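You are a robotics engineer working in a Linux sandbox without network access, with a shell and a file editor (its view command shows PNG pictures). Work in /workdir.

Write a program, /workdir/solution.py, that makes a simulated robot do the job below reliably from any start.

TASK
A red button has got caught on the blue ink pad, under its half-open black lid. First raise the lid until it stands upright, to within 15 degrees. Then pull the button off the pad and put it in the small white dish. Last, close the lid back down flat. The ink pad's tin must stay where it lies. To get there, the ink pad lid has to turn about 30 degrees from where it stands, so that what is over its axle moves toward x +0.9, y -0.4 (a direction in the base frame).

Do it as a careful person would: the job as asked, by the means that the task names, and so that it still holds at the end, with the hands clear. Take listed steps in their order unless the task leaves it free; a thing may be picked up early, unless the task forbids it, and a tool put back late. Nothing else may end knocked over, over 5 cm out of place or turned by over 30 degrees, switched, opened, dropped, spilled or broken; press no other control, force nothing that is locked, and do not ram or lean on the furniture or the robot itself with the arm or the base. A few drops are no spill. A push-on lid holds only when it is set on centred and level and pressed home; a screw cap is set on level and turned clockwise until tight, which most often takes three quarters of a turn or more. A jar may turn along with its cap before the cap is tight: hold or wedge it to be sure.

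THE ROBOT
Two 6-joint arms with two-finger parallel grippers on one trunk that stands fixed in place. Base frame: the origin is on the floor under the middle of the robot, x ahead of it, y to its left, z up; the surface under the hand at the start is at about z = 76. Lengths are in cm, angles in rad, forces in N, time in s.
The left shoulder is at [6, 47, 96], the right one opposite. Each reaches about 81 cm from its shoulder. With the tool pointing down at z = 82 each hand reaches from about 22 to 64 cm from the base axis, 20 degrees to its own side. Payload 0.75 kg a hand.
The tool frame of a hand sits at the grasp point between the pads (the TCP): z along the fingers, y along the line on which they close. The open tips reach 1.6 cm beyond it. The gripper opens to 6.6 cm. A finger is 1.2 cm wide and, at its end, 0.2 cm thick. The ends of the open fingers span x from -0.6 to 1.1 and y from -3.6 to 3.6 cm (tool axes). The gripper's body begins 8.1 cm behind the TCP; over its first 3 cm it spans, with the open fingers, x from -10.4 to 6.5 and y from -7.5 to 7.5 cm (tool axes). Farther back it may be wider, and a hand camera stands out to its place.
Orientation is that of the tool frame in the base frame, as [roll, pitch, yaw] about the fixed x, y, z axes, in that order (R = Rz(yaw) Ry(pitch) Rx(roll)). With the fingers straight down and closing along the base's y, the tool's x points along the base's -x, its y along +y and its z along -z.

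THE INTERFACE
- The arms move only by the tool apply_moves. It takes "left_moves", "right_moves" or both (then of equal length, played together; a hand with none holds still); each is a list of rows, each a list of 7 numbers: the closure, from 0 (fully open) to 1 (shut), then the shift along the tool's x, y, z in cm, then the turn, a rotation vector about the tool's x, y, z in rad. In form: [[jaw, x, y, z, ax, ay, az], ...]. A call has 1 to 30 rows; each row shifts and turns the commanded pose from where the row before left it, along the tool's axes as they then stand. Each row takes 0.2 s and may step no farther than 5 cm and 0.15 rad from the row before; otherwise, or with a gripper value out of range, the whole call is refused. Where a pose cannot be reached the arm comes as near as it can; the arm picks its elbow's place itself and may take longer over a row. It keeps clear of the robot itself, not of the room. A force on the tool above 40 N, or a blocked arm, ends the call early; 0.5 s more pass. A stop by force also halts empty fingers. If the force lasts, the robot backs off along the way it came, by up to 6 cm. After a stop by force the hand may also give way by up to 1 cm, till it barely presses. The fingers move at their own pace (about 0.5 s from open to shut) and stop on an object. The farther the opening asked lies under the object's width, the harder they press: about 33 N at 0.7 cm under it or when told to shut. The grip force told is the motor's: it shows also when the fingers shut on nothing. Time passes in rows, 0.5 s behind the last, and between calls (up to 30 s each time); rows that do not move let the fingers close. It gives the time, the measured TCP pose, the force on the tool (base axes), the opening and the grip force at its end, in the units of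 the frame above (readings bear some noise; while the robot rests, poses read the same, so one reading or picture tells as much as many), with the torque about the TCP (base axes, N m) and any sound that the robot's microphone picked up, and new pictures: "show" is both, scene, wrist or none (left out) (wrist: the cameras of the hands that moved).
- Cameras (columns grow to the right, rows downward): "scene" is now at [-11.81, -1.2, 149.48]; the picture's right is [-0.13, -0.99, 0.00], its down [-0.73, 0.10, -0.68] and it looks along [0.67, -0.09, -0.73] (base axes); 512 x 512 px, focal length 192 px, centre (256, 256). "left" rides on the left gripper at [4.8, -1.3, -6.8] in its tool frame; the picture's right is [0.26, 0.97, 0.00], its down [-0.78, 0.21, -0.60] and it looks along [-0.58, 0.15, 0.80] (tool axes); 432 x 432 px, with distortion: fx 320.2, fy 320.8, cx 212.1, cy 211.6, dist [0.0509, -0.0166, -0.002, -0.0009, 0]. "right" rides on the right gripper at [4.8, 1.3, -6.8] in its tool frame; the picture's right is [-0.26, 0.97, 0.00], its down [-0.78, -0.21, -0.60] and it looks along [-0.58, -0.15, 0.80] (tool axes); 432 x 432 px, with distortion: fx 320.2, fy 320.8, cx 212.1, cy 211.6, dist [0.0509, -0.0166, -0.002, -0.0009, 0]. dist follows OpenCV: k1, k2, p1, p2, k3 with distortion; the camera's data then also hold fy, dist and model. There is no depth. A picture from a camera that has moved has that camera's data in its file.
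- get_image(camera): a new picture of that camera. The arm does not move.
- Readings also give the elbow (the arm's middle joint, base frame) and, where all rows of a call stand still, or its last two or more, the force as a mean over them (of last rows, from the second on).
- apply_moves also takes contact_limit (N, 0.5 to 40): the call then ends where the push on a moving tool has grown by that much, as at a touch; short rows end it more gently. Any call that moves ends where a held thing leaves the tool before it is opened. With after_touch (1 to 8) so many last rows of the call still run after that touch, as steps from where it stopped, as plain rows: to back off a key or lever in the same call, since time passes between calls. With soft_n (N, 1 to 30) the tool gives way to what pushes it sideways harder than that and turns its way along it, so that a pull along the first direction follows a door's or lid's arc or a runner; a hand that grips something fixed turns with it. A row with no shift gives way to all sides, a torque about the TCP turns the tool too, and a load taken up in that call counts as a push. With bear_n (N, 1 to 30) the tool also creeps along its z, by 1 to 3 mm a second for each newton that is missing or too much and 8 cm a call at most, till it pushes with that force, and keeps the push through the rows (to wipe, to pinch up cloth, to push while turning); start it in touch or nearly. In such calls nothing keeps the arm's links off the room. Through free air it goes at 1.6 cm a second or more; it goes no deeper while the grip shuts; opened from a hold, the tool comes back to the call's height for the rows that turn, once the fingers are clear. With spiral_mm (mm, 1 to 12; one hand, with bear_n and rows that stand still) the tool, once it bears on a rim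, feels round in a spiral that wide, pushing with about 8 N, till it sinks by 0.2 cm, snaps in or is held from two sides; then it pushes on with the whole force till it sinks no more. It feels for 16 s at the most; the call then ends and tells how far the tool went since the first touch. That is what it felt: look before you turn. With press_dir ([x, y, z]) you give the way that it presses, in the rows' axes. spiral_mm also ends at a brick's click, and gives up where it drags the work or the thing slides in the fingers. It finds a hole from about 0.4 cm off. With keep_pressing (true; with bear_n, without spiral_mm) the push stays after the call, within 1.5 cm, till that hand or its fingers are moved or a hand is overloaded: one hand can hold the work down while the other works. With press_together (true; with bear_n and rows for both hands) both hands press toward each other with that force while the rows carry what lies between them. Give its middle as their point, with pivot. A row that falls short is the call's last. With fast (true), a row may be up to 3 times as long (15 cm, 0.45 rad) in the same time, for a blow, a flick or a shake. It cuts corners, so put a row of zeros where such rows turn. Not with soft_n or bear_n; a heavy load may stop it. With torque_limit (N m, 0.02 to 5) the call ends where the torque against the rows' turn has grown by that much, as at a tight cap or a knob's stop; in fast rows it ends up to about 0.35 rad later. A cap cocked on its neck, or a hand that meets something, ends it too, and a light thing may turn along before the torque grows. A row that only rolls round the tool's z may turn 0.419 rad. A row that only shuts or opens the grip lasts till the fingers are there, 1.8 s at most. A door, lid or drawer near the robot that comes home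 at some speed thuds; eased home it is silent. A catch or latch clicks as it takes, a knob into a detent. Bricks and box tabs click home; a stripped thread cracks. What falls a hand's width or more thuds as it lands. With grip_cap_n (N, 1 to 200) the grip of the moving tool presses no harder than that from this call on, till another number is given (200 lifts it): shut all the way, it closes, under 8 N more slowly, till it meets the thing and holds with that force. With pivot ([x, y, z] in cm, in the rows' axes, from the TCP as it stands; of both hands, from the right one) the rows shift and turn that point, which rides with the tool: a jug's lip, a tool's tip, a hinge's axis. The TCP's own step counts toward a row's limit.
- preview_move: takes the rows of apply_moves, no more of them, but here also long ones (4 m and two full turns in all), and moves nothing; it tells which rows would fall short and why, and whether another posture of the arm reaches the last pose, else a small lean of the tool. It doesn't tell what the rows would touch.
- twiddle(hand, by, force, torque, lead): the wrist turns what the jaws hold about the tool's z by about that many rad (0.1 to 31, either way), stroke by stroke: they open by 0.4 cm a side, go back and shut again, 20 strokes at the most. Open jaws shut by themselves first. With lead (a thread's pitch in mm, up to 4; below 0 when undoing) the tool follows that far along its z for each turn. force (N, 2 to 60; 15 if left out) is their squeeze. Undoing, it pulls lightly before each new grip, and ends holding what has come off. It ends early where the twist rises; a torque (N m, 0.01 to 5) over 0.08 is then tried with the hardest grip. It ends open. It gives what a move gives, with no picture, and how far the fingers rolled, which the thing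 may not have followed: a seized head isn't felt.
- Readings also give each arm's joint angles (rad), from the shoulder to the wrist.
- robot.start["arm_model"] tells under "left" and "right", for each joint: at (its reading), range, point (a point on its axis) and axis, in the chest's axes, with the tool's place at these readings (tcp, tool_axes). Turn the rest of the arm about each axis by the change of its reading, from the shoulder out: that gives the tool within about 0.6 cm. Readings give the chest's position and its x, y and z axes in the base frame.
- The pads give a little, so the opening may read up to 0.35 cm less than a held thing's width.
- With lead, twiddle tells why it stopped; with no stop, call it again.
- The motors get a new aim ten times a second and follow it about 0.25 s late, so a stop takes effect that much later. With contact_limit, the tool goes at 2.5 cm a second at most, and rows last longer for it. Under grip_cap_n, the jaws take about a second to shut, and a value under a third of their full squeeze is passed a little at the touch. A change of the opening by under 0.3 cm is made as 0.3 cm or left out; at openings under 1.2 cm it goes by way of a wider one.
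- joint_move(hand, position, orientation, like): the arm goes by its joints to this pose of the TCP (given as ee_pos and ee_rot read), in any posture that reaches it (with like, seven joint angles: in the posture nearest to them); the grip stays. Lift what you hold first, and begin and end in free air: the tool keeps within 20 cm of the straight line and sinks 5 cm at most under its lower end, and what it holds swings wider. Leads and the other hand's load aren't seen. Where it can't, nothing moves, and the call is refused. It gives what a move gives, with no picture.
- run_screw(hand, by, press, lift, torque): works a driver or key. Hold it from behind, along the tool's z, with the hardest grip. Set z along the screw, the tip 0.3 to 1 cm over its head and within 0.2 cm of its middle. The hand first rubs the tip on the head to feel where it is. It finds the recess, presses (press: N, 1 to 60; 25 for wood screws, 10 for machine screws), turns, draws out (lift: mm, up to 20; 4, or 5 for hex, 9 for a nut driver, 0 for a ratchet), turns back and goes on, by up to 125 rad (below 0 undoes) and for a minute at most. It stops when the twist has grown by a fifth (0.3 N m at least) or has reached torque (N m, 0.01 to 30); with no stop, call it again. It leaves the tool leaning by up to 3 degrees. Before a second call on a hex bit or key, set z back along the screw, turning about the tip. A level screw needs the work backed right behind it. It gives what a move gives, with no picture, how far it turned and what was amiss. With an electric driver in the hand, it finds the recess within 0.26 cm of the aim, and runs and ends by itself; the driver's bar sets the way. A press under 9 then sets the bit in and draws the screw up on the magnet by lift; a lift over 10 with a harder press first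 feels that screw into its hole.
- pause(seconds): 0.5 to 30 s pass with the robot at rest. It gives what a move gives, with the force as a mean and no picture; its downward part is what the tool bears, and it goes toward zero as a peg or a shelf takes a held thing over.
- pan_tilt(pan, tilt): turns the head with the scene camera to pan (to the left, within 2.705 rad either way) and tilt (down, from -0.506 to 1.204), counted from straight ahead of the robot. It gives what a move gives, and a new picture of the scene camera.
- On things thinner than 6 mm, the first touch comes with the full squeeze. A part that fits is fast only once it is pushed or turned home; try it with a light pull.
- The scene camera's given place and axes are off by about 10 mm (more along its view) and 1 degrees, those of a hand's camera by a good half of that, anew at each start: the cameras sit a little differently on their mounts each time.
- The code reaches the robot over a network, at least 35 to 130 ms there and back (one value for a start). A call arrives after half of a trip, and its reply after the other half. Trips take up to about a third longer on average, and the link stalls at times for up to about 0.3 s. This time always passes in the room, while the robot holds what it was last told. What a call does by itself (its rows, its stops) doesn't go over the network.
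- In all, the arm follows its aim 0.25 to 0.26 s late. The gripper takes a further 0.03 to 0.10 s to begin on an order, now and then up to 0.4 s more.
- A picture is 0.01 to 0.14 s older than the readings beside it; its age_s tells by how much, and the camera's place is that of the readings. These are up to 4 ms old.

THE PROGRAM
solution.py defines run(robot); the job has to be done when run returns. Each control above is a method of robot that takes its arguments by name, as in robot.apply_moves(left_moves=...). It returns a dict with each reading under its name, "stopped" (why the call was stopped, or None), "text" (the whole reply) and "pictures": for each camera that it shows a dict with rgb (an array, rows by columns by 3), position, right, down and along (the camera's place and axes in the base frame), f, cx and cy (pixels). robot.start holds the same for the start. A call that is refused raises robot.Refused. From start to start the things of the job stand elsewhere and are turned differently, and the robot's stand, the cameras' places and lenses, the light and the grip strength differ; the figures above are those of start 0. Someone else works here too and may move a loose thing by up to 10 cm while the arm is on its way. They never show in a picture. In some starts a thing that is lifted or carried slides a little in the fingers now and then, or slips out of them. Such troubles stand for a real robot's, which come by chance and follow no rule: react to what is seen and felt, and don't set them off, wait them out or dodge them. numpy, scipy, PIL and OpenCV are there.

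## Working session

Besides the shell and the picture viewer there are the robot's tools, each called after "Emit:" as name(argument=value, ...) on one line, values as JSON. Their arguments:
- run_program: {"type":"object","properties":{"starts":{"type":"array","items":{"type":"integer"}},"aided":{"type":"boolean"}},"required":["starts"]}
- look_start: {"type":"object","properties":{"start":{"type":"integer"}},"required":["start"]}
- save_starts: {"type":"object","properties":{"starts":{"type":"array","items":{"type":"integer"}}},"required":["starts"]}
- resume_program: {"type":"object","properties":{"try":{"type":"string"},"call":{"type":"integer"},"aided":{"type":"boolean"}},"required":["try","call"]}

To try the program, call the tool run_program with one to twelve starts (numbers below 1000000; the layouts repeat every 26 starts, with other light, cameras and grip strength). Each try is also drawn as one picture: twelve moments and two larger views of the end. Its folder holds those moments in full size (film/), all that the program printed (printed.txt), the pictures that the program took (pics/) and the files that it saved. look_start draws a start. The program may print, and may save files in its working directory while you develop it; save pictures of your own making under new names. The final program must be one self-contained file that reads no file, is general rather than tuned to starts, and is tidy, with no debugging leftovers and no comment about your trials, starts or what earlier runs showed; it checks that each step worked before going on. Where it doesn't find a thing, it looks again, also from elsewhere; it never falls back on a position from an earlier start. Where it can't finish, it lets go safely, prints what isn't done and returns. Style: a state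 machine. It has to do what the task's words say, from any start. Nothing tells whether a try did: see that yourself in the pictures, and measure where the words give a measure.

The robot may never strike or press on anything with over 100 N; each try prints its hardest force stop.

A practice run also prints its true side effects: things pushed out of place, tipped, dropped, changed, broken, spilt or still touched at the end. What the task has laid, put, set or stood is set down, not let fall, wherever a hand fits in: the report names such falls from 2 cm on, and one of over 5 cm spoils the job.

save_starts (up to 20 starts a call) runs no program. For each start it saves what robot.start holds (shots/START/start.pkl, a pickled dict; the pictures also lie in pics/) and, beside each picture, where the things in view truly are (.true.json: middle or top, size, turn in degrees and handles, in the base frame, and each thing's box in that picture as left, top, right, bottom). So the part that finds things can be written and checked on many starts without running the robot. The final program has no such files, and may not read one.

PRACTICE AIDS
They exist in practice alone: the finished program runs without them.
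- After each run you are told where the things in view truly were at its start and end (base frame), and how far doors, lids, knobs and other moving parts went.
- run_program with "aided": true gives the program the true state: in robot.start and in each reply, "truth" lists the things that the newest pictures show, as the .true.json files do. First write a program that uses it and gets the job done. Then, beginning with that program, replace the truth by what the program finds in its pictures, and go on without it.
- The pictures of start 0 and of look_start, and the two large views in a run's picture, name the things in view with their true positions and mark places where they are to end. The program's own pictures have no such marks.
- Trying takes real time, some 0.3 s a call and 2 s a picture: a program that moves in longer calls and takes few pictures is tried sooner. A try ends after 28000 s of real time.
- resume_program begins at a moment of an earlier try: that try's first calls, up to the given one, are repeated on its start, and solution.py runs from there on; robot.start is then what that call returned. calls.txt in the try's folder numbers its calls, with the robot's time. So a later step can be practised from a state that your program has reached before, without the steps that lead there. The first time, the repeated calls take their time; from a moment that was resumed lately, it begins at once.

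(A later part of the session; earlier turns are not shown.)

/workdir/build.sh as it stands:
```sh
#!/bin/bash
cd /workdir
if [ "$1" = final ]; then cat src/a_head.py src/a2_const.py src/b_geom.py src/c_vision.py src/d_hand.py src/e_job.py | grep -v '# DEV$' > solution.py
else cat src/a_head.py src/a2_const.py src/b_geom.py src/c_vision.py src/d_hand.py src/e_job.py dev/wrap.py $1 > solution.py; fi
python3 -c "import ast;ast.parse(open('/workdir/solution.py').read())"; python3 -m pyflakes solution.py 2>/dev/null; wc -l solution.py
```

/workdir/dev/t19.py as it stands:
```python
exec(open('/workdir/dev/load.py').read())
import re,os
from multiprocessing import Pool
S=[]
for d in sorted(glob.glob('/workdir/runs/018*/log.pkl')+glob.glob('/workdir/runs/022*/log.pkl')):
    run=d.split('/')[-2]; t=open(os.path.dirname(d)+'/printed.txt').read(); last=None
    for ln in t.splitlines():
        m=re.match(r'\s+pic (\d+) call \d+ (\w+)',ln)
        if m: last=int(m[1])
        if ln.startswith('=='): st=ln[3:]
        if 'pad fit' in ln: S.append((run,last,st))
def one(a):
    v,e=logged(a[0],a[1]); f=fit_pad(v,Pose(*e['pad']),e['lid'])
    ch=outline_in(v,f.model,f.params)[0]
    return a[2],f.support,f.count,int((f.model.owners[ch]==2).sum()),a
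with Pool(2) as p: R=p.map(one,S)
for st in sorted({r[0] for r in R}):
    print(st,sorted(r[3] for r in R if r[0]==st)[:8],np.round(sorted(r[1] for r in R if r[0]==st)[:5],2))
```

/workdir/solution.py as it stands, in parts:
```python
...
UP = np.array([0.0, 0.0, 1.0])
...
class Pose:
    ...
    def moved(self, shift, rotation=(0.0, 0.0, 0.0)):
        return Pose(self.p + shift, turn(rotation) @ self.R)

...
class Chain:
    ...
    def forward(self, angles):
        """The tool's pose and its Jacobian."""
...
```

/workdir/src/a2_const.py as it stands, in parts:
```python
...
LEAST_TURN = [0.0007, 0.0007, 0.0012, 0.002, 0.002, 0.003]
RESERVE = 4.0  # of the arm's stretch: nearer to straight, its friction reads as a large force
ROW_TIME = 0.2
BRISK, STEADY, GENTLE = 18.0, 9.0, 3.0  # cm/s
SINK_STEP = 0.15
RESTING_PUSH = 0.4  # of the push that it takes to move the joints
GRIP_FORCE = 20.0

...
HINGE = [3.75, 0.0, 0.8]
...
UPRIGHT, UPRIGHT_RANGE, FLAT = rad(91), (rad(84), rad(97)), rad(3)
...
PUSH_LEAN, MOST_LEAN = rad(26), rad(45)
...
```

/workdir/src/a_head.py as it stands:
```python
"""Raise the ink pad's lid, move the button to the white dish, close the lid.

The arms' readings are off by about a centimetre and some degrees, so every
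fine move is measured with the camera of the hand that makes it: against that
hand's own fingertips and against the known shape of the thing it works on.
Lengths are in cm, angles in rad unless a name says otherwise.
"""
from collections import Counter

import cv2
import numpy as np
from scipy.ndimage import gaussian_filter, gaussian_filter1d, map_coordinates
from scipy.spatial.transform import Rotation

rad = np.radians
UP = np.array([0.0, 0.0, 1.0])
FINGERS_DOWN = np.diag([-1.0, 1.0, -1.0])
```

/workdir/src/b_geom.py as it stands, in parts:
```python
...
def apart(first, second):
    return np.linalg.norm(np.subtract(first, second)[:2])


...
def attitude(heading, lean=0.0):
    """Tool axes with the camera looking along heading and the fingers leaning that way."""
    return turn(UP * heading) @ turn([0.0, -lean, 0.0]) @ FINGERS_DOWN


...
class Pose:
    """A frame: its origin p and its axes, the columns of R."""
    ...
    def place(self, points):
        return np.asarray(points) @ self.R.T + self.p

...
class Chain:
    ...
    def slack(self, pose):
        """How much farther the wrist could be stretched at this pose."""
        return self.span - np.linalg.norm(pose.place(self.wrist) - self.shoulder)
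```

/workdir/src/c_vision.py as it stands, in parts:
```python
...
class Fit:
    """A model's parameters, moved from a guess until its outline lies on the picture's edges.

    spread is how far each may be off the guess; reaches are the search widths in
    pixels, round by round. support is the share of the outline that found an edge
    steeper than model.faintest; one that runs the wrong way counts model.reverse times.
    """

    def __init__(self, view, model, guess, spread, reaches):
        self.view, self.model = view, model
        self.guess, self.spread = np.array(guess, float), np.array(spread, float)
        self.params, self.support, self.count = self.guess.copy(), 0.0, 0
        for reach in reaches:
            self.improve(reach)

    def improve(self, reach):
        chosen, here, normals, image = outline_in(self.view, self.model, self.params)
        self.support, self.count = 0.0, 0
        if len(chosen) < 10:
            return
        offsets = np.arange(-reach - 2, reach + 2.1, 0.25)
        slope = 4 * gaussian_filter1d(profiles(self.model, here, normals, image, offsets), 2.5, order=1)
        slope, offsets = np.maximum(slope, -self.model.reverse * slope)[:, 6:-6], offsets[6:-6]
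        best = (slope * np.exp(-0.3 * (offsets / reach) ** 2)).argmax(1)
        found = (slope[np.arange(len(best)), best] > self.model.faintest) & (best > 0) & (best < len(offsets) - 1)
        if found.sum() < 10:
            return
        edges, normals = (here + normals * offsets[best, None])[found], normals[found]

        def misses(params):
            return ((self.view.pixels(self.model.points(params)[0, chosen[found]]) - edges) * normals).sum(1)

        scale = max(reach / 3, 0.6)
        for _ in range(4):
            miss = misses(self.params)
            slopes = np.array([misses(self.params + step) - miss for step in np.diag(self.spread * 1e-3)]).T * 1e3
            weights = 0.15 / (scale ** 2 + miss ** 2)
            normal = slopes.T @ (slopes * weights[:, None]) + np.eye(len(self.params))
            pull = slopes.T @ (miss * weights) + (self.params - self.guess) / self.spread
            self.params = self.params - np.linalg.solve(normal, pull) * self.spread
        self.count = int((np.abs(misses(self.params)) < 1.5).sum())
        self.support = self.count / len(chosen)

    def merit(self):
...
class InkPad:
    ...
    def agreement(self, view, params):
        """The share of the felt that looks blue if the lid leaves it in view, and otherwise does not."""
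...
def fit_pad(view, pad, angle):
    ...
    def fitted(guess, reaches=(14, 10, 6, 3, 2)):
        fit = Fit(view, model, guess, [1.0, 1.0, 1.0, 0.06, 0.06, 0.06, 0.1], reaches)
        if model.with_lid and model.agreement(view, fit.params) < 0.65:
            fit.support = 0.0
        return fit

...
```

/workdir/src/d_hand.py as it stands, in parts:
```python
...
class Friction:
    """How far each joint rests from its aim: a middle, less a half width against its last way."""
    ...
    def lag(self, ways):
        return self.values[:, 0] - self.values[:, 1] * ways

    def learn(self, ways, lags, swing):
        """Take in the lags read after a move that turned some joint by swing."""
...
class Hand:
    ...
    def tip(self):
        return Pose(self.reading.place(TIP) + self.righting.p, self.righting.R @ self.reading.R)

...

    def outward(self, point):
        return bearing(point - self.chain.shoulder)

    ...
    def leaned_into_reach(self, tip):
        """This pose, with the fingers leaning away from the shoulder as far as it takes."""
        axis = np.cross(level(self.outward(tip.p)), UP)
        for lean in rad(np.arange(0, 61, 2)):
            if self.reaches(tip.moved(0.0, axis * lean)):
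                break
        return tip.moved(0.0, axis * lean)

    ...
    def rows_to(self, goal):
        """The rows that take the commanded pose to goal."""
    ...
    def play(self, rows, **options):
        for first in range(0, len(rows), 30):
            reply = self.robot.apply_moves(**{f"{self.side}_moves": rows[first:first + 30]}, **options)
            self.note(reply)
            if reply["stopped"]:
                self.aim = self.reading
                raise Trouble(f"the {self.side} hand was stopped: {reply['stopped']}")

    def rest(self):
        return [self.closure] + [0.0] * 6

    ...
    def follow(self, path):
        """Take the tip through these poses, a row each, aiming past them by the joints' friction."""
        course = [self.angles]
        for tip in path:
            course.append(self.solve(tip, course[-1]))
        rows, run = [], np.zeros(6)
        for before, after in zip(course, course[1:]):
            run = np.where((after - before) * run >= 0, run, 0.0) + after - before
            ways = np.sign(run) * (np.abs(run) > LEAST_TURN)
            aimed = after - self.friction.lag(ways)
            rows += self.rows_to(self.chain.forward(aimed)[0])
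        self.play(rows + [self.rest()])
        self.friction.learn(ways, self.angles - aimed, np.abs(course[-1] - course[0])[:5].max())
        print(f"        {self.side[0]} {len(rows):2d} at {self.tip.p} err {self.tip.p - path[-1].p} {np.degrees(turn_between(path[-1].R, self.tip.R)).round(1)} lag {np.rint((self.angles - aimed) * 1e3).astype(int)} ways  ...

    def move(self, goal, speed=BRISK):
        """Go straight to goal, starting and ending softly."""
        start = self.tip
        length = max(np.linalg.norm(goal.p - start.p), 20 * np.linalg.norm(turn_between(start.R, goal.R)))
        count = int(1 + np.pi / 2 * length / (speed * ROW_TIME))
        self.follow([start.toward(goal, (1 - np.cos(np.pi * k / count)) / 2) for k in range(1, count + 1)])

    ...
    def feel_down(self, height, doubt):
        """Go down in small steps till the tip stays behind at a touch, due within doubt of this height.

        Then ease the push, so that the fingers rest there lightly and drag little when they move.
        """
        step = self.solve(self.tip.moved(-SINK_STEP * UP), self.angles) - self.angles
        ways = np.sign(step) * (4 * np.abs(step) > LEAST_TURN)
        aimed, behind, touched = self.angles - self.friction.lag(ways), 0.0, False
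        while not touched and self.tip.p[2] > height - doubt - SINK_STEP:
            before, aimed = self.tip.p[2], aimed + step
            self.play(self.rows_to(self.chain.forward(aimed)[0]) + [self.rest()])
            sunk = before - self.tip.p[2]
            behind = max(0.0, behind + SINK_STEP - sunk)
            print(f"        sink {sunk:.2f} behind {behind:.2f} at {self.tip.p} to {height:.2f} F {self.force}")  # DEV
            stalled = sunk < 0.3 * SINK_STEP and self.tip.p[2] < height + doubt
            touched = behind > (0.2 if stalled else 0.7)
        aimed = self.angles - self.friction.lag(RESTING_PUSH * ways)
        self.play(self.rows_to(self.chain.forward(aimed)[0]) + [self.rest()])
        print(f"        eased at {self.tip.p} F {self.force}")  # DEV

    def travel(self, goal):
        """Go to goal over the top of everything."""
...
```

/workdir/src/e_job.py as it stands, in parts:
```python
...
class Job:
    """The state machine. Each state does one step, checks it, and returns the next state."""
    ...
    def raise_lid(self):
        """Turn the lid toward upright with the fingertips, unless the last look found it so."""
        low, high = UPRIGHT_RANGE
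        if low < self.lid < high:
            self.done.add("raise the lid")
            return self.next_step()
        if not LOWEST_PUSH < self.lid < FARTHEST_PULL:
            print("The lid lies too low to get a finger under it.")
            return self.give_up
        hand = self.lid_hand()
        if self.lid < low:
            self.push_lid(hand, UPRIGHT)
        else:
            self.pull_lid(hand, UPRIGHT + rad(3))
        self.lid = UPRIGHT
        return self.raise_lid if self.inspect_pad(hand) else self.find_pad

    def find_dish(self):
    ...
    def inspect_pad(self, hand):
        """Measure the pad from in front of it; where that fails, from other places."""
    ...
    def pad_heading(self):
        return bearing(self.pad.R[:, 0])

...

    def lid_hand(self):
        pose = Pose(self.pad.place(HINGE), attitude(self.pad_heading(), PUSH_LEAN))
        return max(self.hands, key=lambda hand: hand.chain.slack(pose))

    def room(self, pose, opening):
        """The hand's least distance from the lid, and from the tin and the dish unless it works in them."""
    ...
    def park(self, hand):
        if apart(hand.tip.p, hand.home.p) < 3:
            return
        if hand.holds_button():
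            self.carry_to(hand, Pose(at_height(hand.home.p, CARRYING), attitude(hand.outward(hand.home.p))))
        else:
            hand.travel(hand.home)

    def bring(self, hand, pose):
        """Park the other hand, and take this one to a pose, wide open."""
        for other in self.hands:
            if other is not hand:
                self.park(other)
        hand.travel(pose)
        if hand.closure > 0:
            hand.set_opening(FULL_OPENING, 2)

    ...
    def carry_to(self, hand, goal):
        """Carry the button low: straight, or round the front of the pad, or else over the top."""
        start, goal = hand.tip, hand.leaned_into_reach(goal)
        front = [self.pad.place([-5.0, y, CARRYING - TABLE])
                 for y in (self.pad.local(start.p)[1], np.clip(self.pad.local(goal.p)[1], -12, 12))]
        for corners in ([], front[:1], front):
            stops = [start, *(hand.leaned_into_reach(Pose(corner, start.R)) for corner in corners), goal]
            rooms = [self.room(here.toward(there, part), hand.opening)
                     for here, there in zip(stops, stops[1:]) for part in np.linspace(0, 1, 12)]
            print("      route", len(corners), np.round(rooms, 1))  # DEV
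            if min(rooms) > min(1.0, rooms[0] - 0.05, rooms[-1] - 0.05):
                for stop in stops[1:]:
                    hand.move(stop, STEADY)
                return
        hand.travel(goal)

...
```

```bash
cd /workdir && python3 - <<'E'
def sub(p,*pairs):
    s=open(p).read()
    for a,b in pairs:
        assert s.count(a)==1,(p,a,s.count(a)); s=s.replace(a,b)
    open(p,'w').write(s)
sub('src/b_geom.py',
("""    pixels, round by round. support is the share of the outline that found an edge
    steeper than model.faintest; one that runs the wrong way counts model.reverse times.
""","""    pixels, round by round. met lists the outline's points that found an edge steeper than
    model.faintest, and support is their share; one that runs the wrong way counts model.reverse times.
"""),
("self.params, self.support, self.count = self.guess.copy(), 0.0, 0","self.params = self.guess.copy()"),
("        self.support, self.count = 0.0, 0\n","        self.met, self.count, self.support = chosen[:0], 0, 0.0\n"),
("""        self.count = int((np.abs(misses(self.params)) < 1.5).sum())
        self.support = self.count / len(chosen)
""","""        self.met = chosen[found][np.abs(misses(self.params)) < 1.5]
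        self.count, self.support = len(self.met), len(self.met) / len(chosen)
"""))
sub('src/c_vision.py',
("        if model.with_lid and model.agreement(view, fit.params) < 0.65:\n",
 "        if model.with_lid and ((model.owners[fit.met] == 2).sum() < 30 or model.agreement(view, fit.params) < 0.65):\n"))
sub('src/a2_const.py',("ROW_TIME = 0.2\n","HINDERED = 2.5  # a move that ends this far off tells nothing about friction\nROW_TIME = 0.2\n"))
sub('src/d_hand.py',
("""        self.friction.learn(ways, self.angles - aimed, np.abs(course[-1] - course[0])[:5].max())
""","""        self.friction.learn(ways, self.angles - aimed, np.abs(course[-1] - course[0])[:5].max())
        if np.linalg.norm(self.tip.p - path[-1].p) > HINDERED:
            self.friction = Friction()
"""))
sub('src/e_job.py',
('''        """Turn the lid toward upright with the fingertips, unless the last look found it so."""
        low, high = UPRIGHT_RANGE
''','''        """Look at the lid, and turn it toward upright with the fingertips unless it stands so."""
        hand, (low, high) = self.lid_hand(), UPRIGHT_RANGE
        if not self.inspect_pad(hand):
            return self.find_pad
'''),
('''        hand = self.lid_hand()
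        if self.lid < low:''','''        if self.lid < low:'''),
("        return self.raise_lid if self.inspect_pad(hand) else self.find_pad\n","        return self.raise_lid\n"),
('''    def lid_hand(self):
        pose = Pose(self.pad.place(HINGE), attitude(self.pad_heading(), PUSH_LEAN))
        return max(self.hands, key=lambda hand: hand.chain.slack(pose))
''','''    def lid_hand(self):
        """The hand that reaches the lid better; if there is little in it, the one that is out already."""
        pose = Pose(self.pad.place(HINGE), attitude(self.pad_heading(), PUSH_LEAN))
        return max(self.hands, key=lambda hand: hand.chain.slack(pose) - 3 * hand.parked())
'''),
("        if apart(hand.tip.p, hand.home.p) < 3:\n","        if hand.parked():\n"),
('''    def bring(self, hand, pose):
        """Park the other hand, and take this one to a pose, wide open."""
        for other in self.hands:
            if other is not hand:
                self.park(other)
        hand.travel(pose)
''','''    def make_way(self, hand):
        """Park the other hand: only one at a time is out over the table."""
        self.park(next(other for other in self.hands if other is not hand))

    def bring(self, hand, pose):
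        """Take an empty hand to a pose, wide open."""
        self.make_way(hand)
        hand.travel(pose)
'''),
("        start, goal = hand.tip, hand.leaned_into_reach(goal)\n","        self.make_way(hand)\n        start, goal = hand.tip, hand.leaned_into_reach(goal)\n"))
sub('src/d_hand.py',
("    def outward(self, point):\n","    def parked(self):\n        return apart(self.tip.p, self.home.p) < 3\n\n    def outward(self, point):\n"))
E
./build.sh final; awk 'length>120' solution.py
sed -i 's/int((f.model.owners\[ch\]==2).sum())/int((f.model.owners[f.met]==2).sum())/' dev/t19.py; timeout 550 python3 dev/t19.py
```

```text
1233 solution.pyTraceback (most recent call last):
  File "<stdin>", line 6, in <module>
  File "<stdin>", line 4, in sub
AssertionError: ('src/b_geom.py', '    pixels, round by round. support is the share of the outline that found an edge\n    steeper than model.faintest; one that runs the wrong way counts model.reverse times.\n', 0)
multiprocessing.pool.RemoteTraceback: 
"""
Traceback (most recent call last):
  File "/workdir/dev/t19.py", line 15, in one
    return a[2],f.support,f.count,int((f.model.owners[f.met]==2).sum()),a
                                                      ^^^^^
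AttributeError: 'Fit' object has no attribute 'met'
"""

The above exception was the direct cause of the following exception:

Traceback (most recent call last):
  File "/workdir/dev/t19.py", line 16, in <module>
    with Pool(2) as p: R=p.map(one,S)
                         ~~~~~^^^^^^^
AttributeError: 'Fit' object has no attribute 'met'
```

```bash
cd /workdir && python3 - <<'E'
def sub(p,*pairs):
    s=open(p).read()
    for a,b in pairs:
        assert s.count(a)==1,(p,a,s.count(a)); s=s.replace(a,b)
    open(p,'w').write(s)
sub('src/c_vision.py',
("""    pixels, round by round. support is the share of the outline that found an edge
    steeper than model.faintest; one that runs the wrong way counts model.reverse times.
""","""    pixels, round by round. met lists the outline's points that found an edge steeper than
    model.faintest (one that runs the wrong way counts model.reverse times); support is their share.
"""),
("self.params, self.support, self.count = self.guess.copy(), 0.0, 0","self.params = self.guess.copy()"),
("        self.support, self.count = 0.0, 0\n","        self.met, self.count, self.support = chosen[:0], 0, 0.0\n"),
("""        self.count = int((np.abs(misses(self.params)) < 1.5).sum())
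        self.support = self.count / len(chosen)
""","""        self.met = chosen[found][np.abs(misses(self.params)) < 1.5]
        self.count, self.support = len(self.met), len(self.met) / len(chosen)
"""),
("        if model.with_lid and model.agreement(view, fit.params) < 0.65:\n",
 "        if model.with_lid and ((model.owners[fit.met] == 2).sum() < 30 or model.agreement(view, fit.params) < 0.65):\n"))
sub('src/a2_const.py',("ROW_TIME = 0.2\n","HINDERED = 2.5  # a move that ends this far off tells nothing about friction\nROW_TIME = 0.2\n"))
sub('src/d_hand.py',
("""        self.friction.learn(ways, self.angles - aimed, np.abs(course[-1] - course[0])[:5].max())
""","""        self.friction.learn(ways, self.angles - aimed, np.abs(course[-1] - course[0])[:5].max())
        if np.linalg.norm(self.tip.p - path[-1].p) > HINDERED:
            self.friction = Friction()
"""),
("    def outward(self, point):\n","    def parked(self):\n        return apart(self.tip.p, self.home.p) < 3\n\n    def outward(self, point):\n"))
sub('src/e_job.py',
('''        """Turn the lid toward upright with the fingertips, unless the last look found it so."""
        low, high = UPRIGHT_RANGE
''','''        """Look at the lid, and turn it toward upright with the fingertips unless it stands so."""
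        hand, (low, high) = self.lid_hand(), UPRIGHT_RANGE
        if not self.inspect_pad(hand):
            return self.find_pad
'''),
('''        hand = self.lid_hand()
        if self.lid < low:''','''        if self.lid < low:'''),
("        return self.raise_lid if self.inspect_pad(hand) else self.find_pad\n","        return self.raise_lid\n"),
('''    def lid_hand(self):
        pose = Pose(self.pad.place(HINGE), attitude(self.pad_heading(), PUSH_LEAN))
        return max(self.hands, key=lambda hand: hand.chain.slack(pose))
''','''    def lid_hand(self):
        """The hand that reaches the lid better; if there is little in it, the one that is out already."""
        pose = Pose(self.pad.place(HINGE), attitude(self.pad_heading(), PUSH_LEAN))
        return max(self.hands, key=lambda hand: hand.chain.slack(pose) - 3 * hand.parked())
'''),
("        if apart(hand.tip.p, hand.home.p) < 3:\n","        if hand.parked():\n"),
('''    def bring(self, hand, pose):
        """Park the other hand, and take this one to a pose, wide open."""
        for other in self.hands:
            if other is not hand:
                self.park(other)
        hand.travel(pose)
''','''    def make_way(self, hand):
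        """Park the other hand: only one at a time is out over the table."""
        self.park(next(other for other in self.hands if other is not hand))

    def bring(self, hand, pose):
        """Take an empty hand to a pose, wide open."""
        self.make_way(hand)
        hand.travel(pose)
'''),
("        start, goal = hand.tip, hand.leaned_into_reach(goal)\n","        self.make_way(hand)\n        start, goal = hand.tip, hand.leaned_into_reach(goal)\n"))
E
./build.sh final; awk 'length>120' solution.py
timeout 550 python3 dev/t19.py
```

```text
1244 solution.py
close_lid [77, 83, 88, 91, 92, 97, 98, 99] [0.86 0.86 0.87 0.87 0.88]
find_pad [95, 97, 133, 137, 138, 139, 139, 139] [0.94 0.95 0.96 0.97 0.97]
grasp [60, 64, 74, 76, 80, 80, 82, 83] [0.87 0.87 0.88 0.88 0.89]
raise_lid [70, 75, 84, 86, 87, 91, 98, 100] [0.87 0.87 0.88 0.88 0.89]
```

```bash
cd /workdir && cat > dev/inj_hand.py <<'E'
_lid_hand = Job.lid_hand
def lid_hand(self):
    pose = Pose(self.pad.place(HINGE), attitude(self.pad_heading(), PUSH_LEAN))
    if not hasattr(self, "forced"):
        self.forced = self.hands[1] if self.pad.p[1] > -3.3 else self.hands[0]
    print("   slack", self.pad.p, [round(h.chain.slack(pose), 1) for h in self.hands], "natural", _lid_hand(self).side, "forced", self.forced.side)
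    return self.forced
Job.lid_hand = lid_hand
E
./build.sh dev/inj_hand.py
```

```text
1301 solution.py
```

Emit:
run_program(starts=[329,316,314,325], aided=true)

```text
start 329: the program ran to its end; ended at 133 s after 73 calls; force stops 0; side effects: none; picture: runs/027_start329/film.png
truly, at the start (base frame, cm): ink pad lid middle [42.6, -1.0, 80.3], turned to 59.7 degrees (shut 0.0, open 180.0); button middle [40.1, 2.5, 77.4], turned -95.0 degrees; bead dish top [49.5, 16.3, 77.0], turned -90.0 degrees; ink pad middle [40.5, 0.0, 76.6], turned -115.0 degrees; white bead dish middle [49.5, 16.3, 77.8], turned -90.0 degrees; small findings box lid middle [60.1, -4.8, 78.1], turned 137.0 degrees; small findings box middle [60.1, -4.8, 77.3], turned 137.0 degrees; black felt sheet middle [67.4, -4.8, 76.4], turned -90.0 degrees; cut bead organiser lid middle [69.7, -17.3, 78.6], turned to -0.0 degrees (shut 0.0, open 180.0); coral floss skein middle [49.5, 41.2, 76.7], turned -92.0 degrees; seed bead organiser lid middle [67.8, 4.0, 78.6], turned to -0.0 degrees (shut 0.0, open 180.0)
truly, at the end (base frame, cm): ink pad lid middle [40.6, 0.2, 77.4], turned to -0.0 degrees (shut 0.0, open 180.0); button middle [49.2, 15.8, 77.2], turned -115.0 degrees; bead dish top [49.4, 16.1, 77.0], turned -90.0 degrees; coral floss skein middle [49.5, 41.2, 76.7], turned -92.0 degrees; white bead dish middle [49.4, 16.1, 77.8], turned -90.0 degrees; teal floss skein middle [51.9, 41.0, 76.7], turned -89.0 degrees; yellow floss skein middle [54.3, 40.8, 76.7], turned -90.0 degrees; floss tray middle [54.5, 41.0, 77.1], turned -90.0 degrees; tailor's chalk middle [56.2, -39.3, 76.3], turned -55.0 degrees
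truly, parts that move: ink pad lid turns from 0 (shut) to 180 (open) degrees: 59.7 at the start, -0 to 93.1 on the way, -0 at the end; cut bead organiser lid turns from 0 (shut) to 180 (open) degrees: -0 at the start, -0 to -0 on the way, -0 at the end; seed bead organiser lid turns from 0 (shut) to 180 (open) degrees: -0 at the start, -0 to -0 on the way, -0 at the end

start 316: the program ran to its end; ended at 129 s after 69 calls; force stops 0; side effects: none; picture: runs/027_start316/film.png
truly, at the start (base frame, cm): ink pad lid middle [42.6, -1.0, 80.3], turned to 59.7 degrees (shut 0.0, open 180.0); button middle [41.6, 2.1, 77.4], turned -173.0 degrees; bead dish top [49.5, 16.3, 77.0], turned -90.0 degrees; ink pad middle [40.5, 0.0, 76.6], turned -115.0 degrees; white bead dish middle [49.5, 16.3, 77.8], turned -90.0 degrees; small findings box lid middle [60.1, -4.9, 78.1], turned 137.0 degrees
truly, at the end (base frame, cm): ink pad lid middle [40.5, -0.1, 77.4], turned to -0.0 degrees (shut 0.0, open 180.0); button middle [49.3, 16.8, 77.2], turned 173.0 degrees; bead dish top [49.7, 16.4, 77.0], turned -90.0 degrees; coral floss skein middle [49.5, 41.2, 76.7], turned -92.0 degrees; white bead dish middle [49.7, 16.4, 77.8], turned -90.0 degrees; teal floss skein middle [51.9, 41.0, 76.7], turned -89.0 degrees; yellow floss skein middle [54.3, 40.8, 76.7], turned -90.0 degrees; floss tray middle [54.5, 41.0, 77.1], turned -90.0 degrees; tailor's chalk middle [56.2, -39.4, 76.3], turned -55.0 degrees; ink pad middle [40.6, -0.1, 76.6], turned -114.0 degrees
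truly, parts that move: ink pad lid turns from 0 (shut) to 180 (open) degrees: 59.7 at the start, -0 to 93.9 on the way, -0 at the end; seed bead organiser lid turns from 0 (shut) to 180 (open) degrees: -0 at the start, -0 to -0 on the way, -0 at the end; cut bead organiser lid turns from 0 (shut) to 180 (open) degrees: -0 at the start, -0 to -0 on the way, -0 at the end

start 314: the program ran to its end; ended at 152 s after 93 calls; force stops 0; side effects: none; picture: runs/027_start314/film.png
truly, at the start (base frame, cm): ink pad lid middle [42.6, -6.0, 80.3], turned to 59.7 degrees (shut 0.0, open 180.0); button middle [40.8, -3.8, 77.4], turned 101.0 degrees; bead dish top [49.5, 11.3, 77.0], turned -90.0 degrees; white bead dish middle [49.5, 11.3, 77.8], turned -90.0 degrees; ink pad middle [40.5, -5.0, 76.6], turned -115.0 degrees; coral floss skein middle [49.5, 36.2, 76.7], turned -92.0 degrees; teal floss skein middle [51.9, 36.0, 76.7], turned -89.0 degrees; yellow floss skein middle [54.3, 35.8, 76.7], turned -90.0 degrees; small findings box lid middle [60.1, -9.8, 78.1], turned 137.0 degrees; floss tray middle [54.5, 36.0, 77.1], turned -90.0 degrees; small findings box middle [60.1, -9.8, 77.3], turned 137.0 degrees; seed bead organiser lid middle [67.8, -1.0, 78.6], turned to -0.0 degrees (shut 0.0, open 180.0)
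truly, at the end (base frame, cm): ink pad lid middle [40.5, -5.1, 77.4], turned to -0.0 degrees (shut 0.0, open 180.0); bead dish top [49.5, 11.3, 77.0], turned -90.0 degrees; coral floss skein middle [49.5, 36.2, 76.7], turned -92.0 degrees; teal floss skein middle [51.9, 36.0, 76.7], turned -89.0 degrees; yellow floss skein middle [54.3, 35.8, 76.7], turned -90.0 degrees; floss tray middle [54.5, 36.0, 77.1], turned -90.0 degrees; ink pad middle [40.5, -5.1, 76.6], turned -115.0 degrees; white bead dish middle [49.5, 11.3, 77.8], turned -90.0 degrees; tailor's chalk middle [56.2, -44.3, 76.3], turned -55.0 degrees; small findings box lid middle [60.1, -9.8, 78.1], turned 137.0 degrees
truly, parts that move: ink pad lid turns from 0 (shut) to 180 (open) degrees: 59.7 at the start, -0 to 90.9 on the way, -0 at the end; seed bead organiser lid turns from 0 (shut) to 180 (open) degrees: -0 at the start, -0 to -0 on the way, -0 at the end; cut bead organiser lid turns from 0 (shut) to 180 (open) degrees: -0 at the start, -0 to -0 on the way, -0 at the end

start 325: the program ran to its end; ended at 132 s after 76 calls; force stops 0; side effects: none; picture: runs/027_start325/film.png
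truly, at the start (base frame, cm): ink pad lid middle [42.6, -6.0, 80.3], turned to 59.7 degrees (shut 0.0, open 180.0); button middle [42.1, -2.9, 77.4], turned -139.0 degrees; bead dish top [49.5, 11.3, 77.0], turned -90.0 degrees; ink pad middle [40.5, -5.0, 76.6], turned -115.0 degrees; white bead dish middle [49.5, 11.3, 77.8], turned -90.0 degrees; small findings box lid middle [60.1, -9.8, 78.1], turned 137.0 degrees; small findings box middle [60.1, -9.8, 77.3], turned 137.0 degrees; black felt sheet middle [67.4, -9.8, 76.4], turned -90.0 degrees
truly, at the end (base frame, cm): ink pad lid middle [40.5, -5.1, 77.4], turned to -0.0 degrees (shut 0.0, open 180.0); bead dish top [49.5, 11.3, 77.0], turned -90.0 degrees; coral floss skein middle [49.5, 36.2, 76.7], turned -92.0 degrees; teal floss skein middle [51.9, 36.0, 76.7], turned -89.0 degrees; yellow floss skein middle [54.3, 35.8, 76.7], turned -90.0 degrees; floss tray middle [54.5, 36.0, 77.1], turned -90.0 degrees; white bead dish middle [49.5, 11.3, 77.8], turned -90.0 degrees; ink pad middle [40.6, -5.1, 76.6], turned -115.0 degrees; tailor's chalk middle [56.2, -44.3, 76.3], turned -55.0 degrees; small findings box lid middle [60.1, -9.8, 78.1], turned 137.0 degrees
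truly, parts that move: ink pad lid turns from 0 (shut) to 180 (open) degrees: 59.7 at the start, -0 to 92 on the way, -0 at the end; seed bead organiser lid turns from 0 (shut) to 180 (open) degrees: -0 at the start, -0 to -0 on the way, -0 at the end; cut bead organiser lid turns from 0 (shut) to 180 (open) degrees: -0 at the start, -0 to -0 on the way, -0 at the end
```

```bash
cd /workdir && python3 dev/sum.py 027; for d in runs/027_*; do echo $d; grep slack $d/printed.txt | head -2; done; python3 - <<'E'
import re,glob,numpy as np
for f in sorted(glob.glob('/workdir/runs/027*/printed.txt')):
    print(f[-24:],max(np.linalg.norm(np.array(m.split(),float)) for m in re.findall(r' F \[(.*?)\]',open(f).read())).round())
E
```

```text
314: .. grasp recover find_button grasp carry set_down find_button .. | y-5 tin 0.1/0.1 lid 90.8/90.9/-0.0 dish 0.0 btn [-0.4  0.3 -0.6] pics 21
      l 21.0 dz 0.47 [0.8  0.16 0.32] 0.0
      l 21.0 dz 0.15 [0.4  0.11 0.18] 2.07
316: .. grasp carry set_down find_button .. | y0 tin 0.1/0.1 lid 93.7/93.9/-0.0 dish 0.2 btn [-0.4  0.4 -0.6] pics 16
      l 9.0 dz 0.07 [ 0.3   0.   -0.04] 2.06
325: .. grasp carry set_down find_button .. | y-5 tin 0.1/0.1 lid 91.8/92.0/-0.0 dish 0.0 btn [-0.3  0.5 -0.6] pics 18
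      l 21.0 dz 0.02 [0.51 0.2  0.01] 2.07
329: .. grasp carry set_down find_button .. | y0 tin 0.0/0.2 lid 92.6/93.1/-0.0 dish 0.2 btn [-0.2 -0.3 -0.6] pics 16
      l 0.0 dz 0.17 [-0.2  -0.14  0.07] 2.04
runs/027_start314
   slack [40.49 -4.97 76.  ] [np.float64(2.4), np.float64(7.2)] natural right forced left
   slack [40.06 -6.37 76.  ] [np.float64(1.6), np.float64(8.3)] natural right forced left
runs/027_start316
   slack [39.49 -0.18 76.  ] [np.float64(7.0), np.float64(3.7)] natural left forced right
   slack [40.38 -2.2  76.  ] [np.float64(5.0), np.float64(4.6)] natural right forced right
runs/027_start325
   slack [40.48 -5.91 76.  ] [np.float64(1.6), np.float64(8.1)] natural right forced left
   slack [40.95 -4.1  76.  ] [np.float64(2.8), np.float64(6.5)] natural right forced left
runs/027_start329
   slack [39.22 -2.09 76.  ] [np.float64(5.5), np.float64(5.5)] natural right forced right
   slack [40.34  0.58 76.  ] [np.float64(7.1), np.float64(2.7)] natural left forced right
027_start314/printed.txt 31.0
027_start316/printed.txt 31.0
027_start325/printed.txt 28.0
027_start329/printed.txt 30.0
```

```bash
cd /workdir && sed -n '/== grasp/,/== recover/p' runs/027_start314/printed.txt | head -42 | grep -v -E 'pic |option|ink pad lid' | cut -c1-190 | tail -24
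```

```text
        l  4 at [40.28 -5.73 80.43] err [0.1  0.04 0.07] [-0.3 -0.  -0.1] lag [  1 -17  16  -3   0  -1] ways [-1  1 -1  0 -1  1] open 3.0 F [-11  19   4]
      button fit 1.0 90 [40.4  -5.03 77.39] [-0.52 -0.08]
        l  6 at [40.84 -5.26 78.45] err [ 0.06 -0.02  0.06] [-0.3 -0.1 -0.1] lag [  1 -20   8  -1  -6  -2] ways [-1  1  1 -1 -1  1] open 3.0 F [ 1 -3  5]
      button fit 1.0 90 [40.32 -5.03 77.39] [-0.67  0.  ]
        l  2 at [40.71 -5.17 77.79] err [ 0.01  0.06 -0.22] [0.3 0.1 0.1] lag [ -4 -13   8  -1  -2  -1] ways [ 1  1  0 -1  0  1] open 3.0 F [-12  22   3]
        sink 0.01 behind 0.14 at [40.68 -5.21 77.78] to 77.51 F [-2  4  5]
        sink 0.07 behind 0.22 at [40.67 -5.23 77.71] to 77.51 F [0 0 5]
        sink 0.17 behind 0.20 at [40.67 -5.24 77.54] to 77.51 F [-2  3  4]
        sink 0.05 behind 0.30 at [40.68 -5.26 77.49] to 77.51 F [ 0 -1  7]
        sink -0.01 behind 0.46 at [40.7  -5.27 77.5 ] to 77.51 F [-3  4  9]
        eased at [40.8  -5.47 77.98] F [ 3 -4  3]
      button fit 1.0 90 [40.31 -5.03 77.39] [-0.56  0.22]
      LOW left lean 21.0 touch [40.7  -5.24 77.51] tip [40.8  -5.47 77.98] button in tip frame [0.8  0.16 0.32]
      gripped 0.0 [40.84 -5.48 77.89] [-2  5  1]
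== recover
== grasp
        l  4 at [33.6  -1.36 87.14] err [-0.06 -0.07  0.16] [ 0.1  0.1 -0.2] lag [ -1  33 -10   3  12  -8] ways [ 1 -1  1 -1 -1  1] open 6.61 F [ 10 -20  -2]
      pad fit 0.94 271 [-0.05 -0.08  0.07] [-0.18  0.12  0.04 89.9 ]
      pad [39.8  -6.87 76.  ] -29.8 righting [ 0.    0.   -0.33] [-0.85  3.44 -0.02]
      button fit 1.0 90 [40.31 -5.74 77.31] [-0.63 -0.05]
        l  4 at [40.23 -5.53 86.97] err [-0.08  0.2  -0.53] [ 0.4  0.4 -0.2] lag [  2 -13   9   0   1  -2] ways [-1  1 -1  1  1 -1] open 3.0 F [-8 14  1]
        l  3 at [40.45 -5.88 80.43] err [ 0.14 -0.14  0.12] [-0.1 -0.4  0.2] lag [  1 -10   1  -3   7  -2] ways [ 0  1 -1 -1 -1  1] open 3.0 F [-11  21   3]
      button fit 1.0 90 [40.41 -5.01 77.45] [-0.52 -0.22]
        l  6 at [40.84 -5.23 78.66] err [ 0.06 -0.01  0.2 ] [-0.2 -0.2  0.1] lag [  2 -14  -4  -5   6   1] ways [-1  1  1  0 -1  0] open 3.0 F [ 0 -3  5]
```

```bash
cd /workdir && python3 - <<'E'
def sub(p,*pairs):
    s=open(p).read()
    for a,b in pairs:
        assert s.count(a)==1,(p,a,s.count(a)); s=s.replace(a,b)
    open(p,'w').write(s)
sub('src/d_hand.py',
('''due within doubt of this height.

        Then ease the push, so that the fingers rest there lightly and drag little when they move.
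        """
''','''due within doubt of this height."""
'''),
('''        ways = np.sign(step) * (4 * np.abs(step) > LEAST_TURN)
        aimed, behind, touched = self.angles - self.friction.lag(ways), 0.0, False
''','''        aimed = self.angles - self.friction.lag(np.sign(step) * (4 * np.abs(step) > LEAST_TURN))
        behind, touched = 0.0, False
'''),
('''        aimed = self.angles - self.friction.lag(RESTING_PUSH * ways)
        self.play(self.rows_to(self.chain.forward(aimed)[0]) + [self.rest()])
        print(f"        eased at {self.tip.p} F {self.force}")  # DEV
''','''        self.play(self.rows_to(self.aim.moved(behind * UP)))
'''))
sub('src/a2_const.py',("RESTING_PUSH = 0.4  # of the push that it takes to move the joints\n",""))
E
./build.sh final; awk 'length>120' solution.py; diff my/solution_025.py solution.py | grep -c '^[<>]'; sed -n '/def feel_down/,/def travel/p' solution.py
```

```text
1239 solution.py
62
    def feel_down(self, height, doubt):
        """Go down in small steps till the tip stays behind at a touch, due within doubt of this height."""
        step = self.solve(self.tip.moved(-SINK_STEP * UP), self.angles) - self.angles
        aimed = self.angles - self.friction.lag(np.sign(step) * (4 * np.abs(step) > LEAST_TURN))
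        behind, touched = 0.0, False
        while not touched and self.tip.p[2] > height - doubt - SINK_STEP:
            before, aimed = self.tip.p[2], aimed + step
            self.play(self.rows_to(self.chain.forward(aimed)[0]) + [self.rest()])
            sunk = before - self.tip.p[2]
            behind = max(0.0, behind + SINK_STEP - sunk)
            stalled = sunk < 0.3 * SINK_STEP and self.tip.p[2] < height + doubt
            touched = behind > (0.2 if stalled else 0.7)
        self.play(self.rows_to(self.aim.moved(behind * UP)))

    def travel(self, goal):
```

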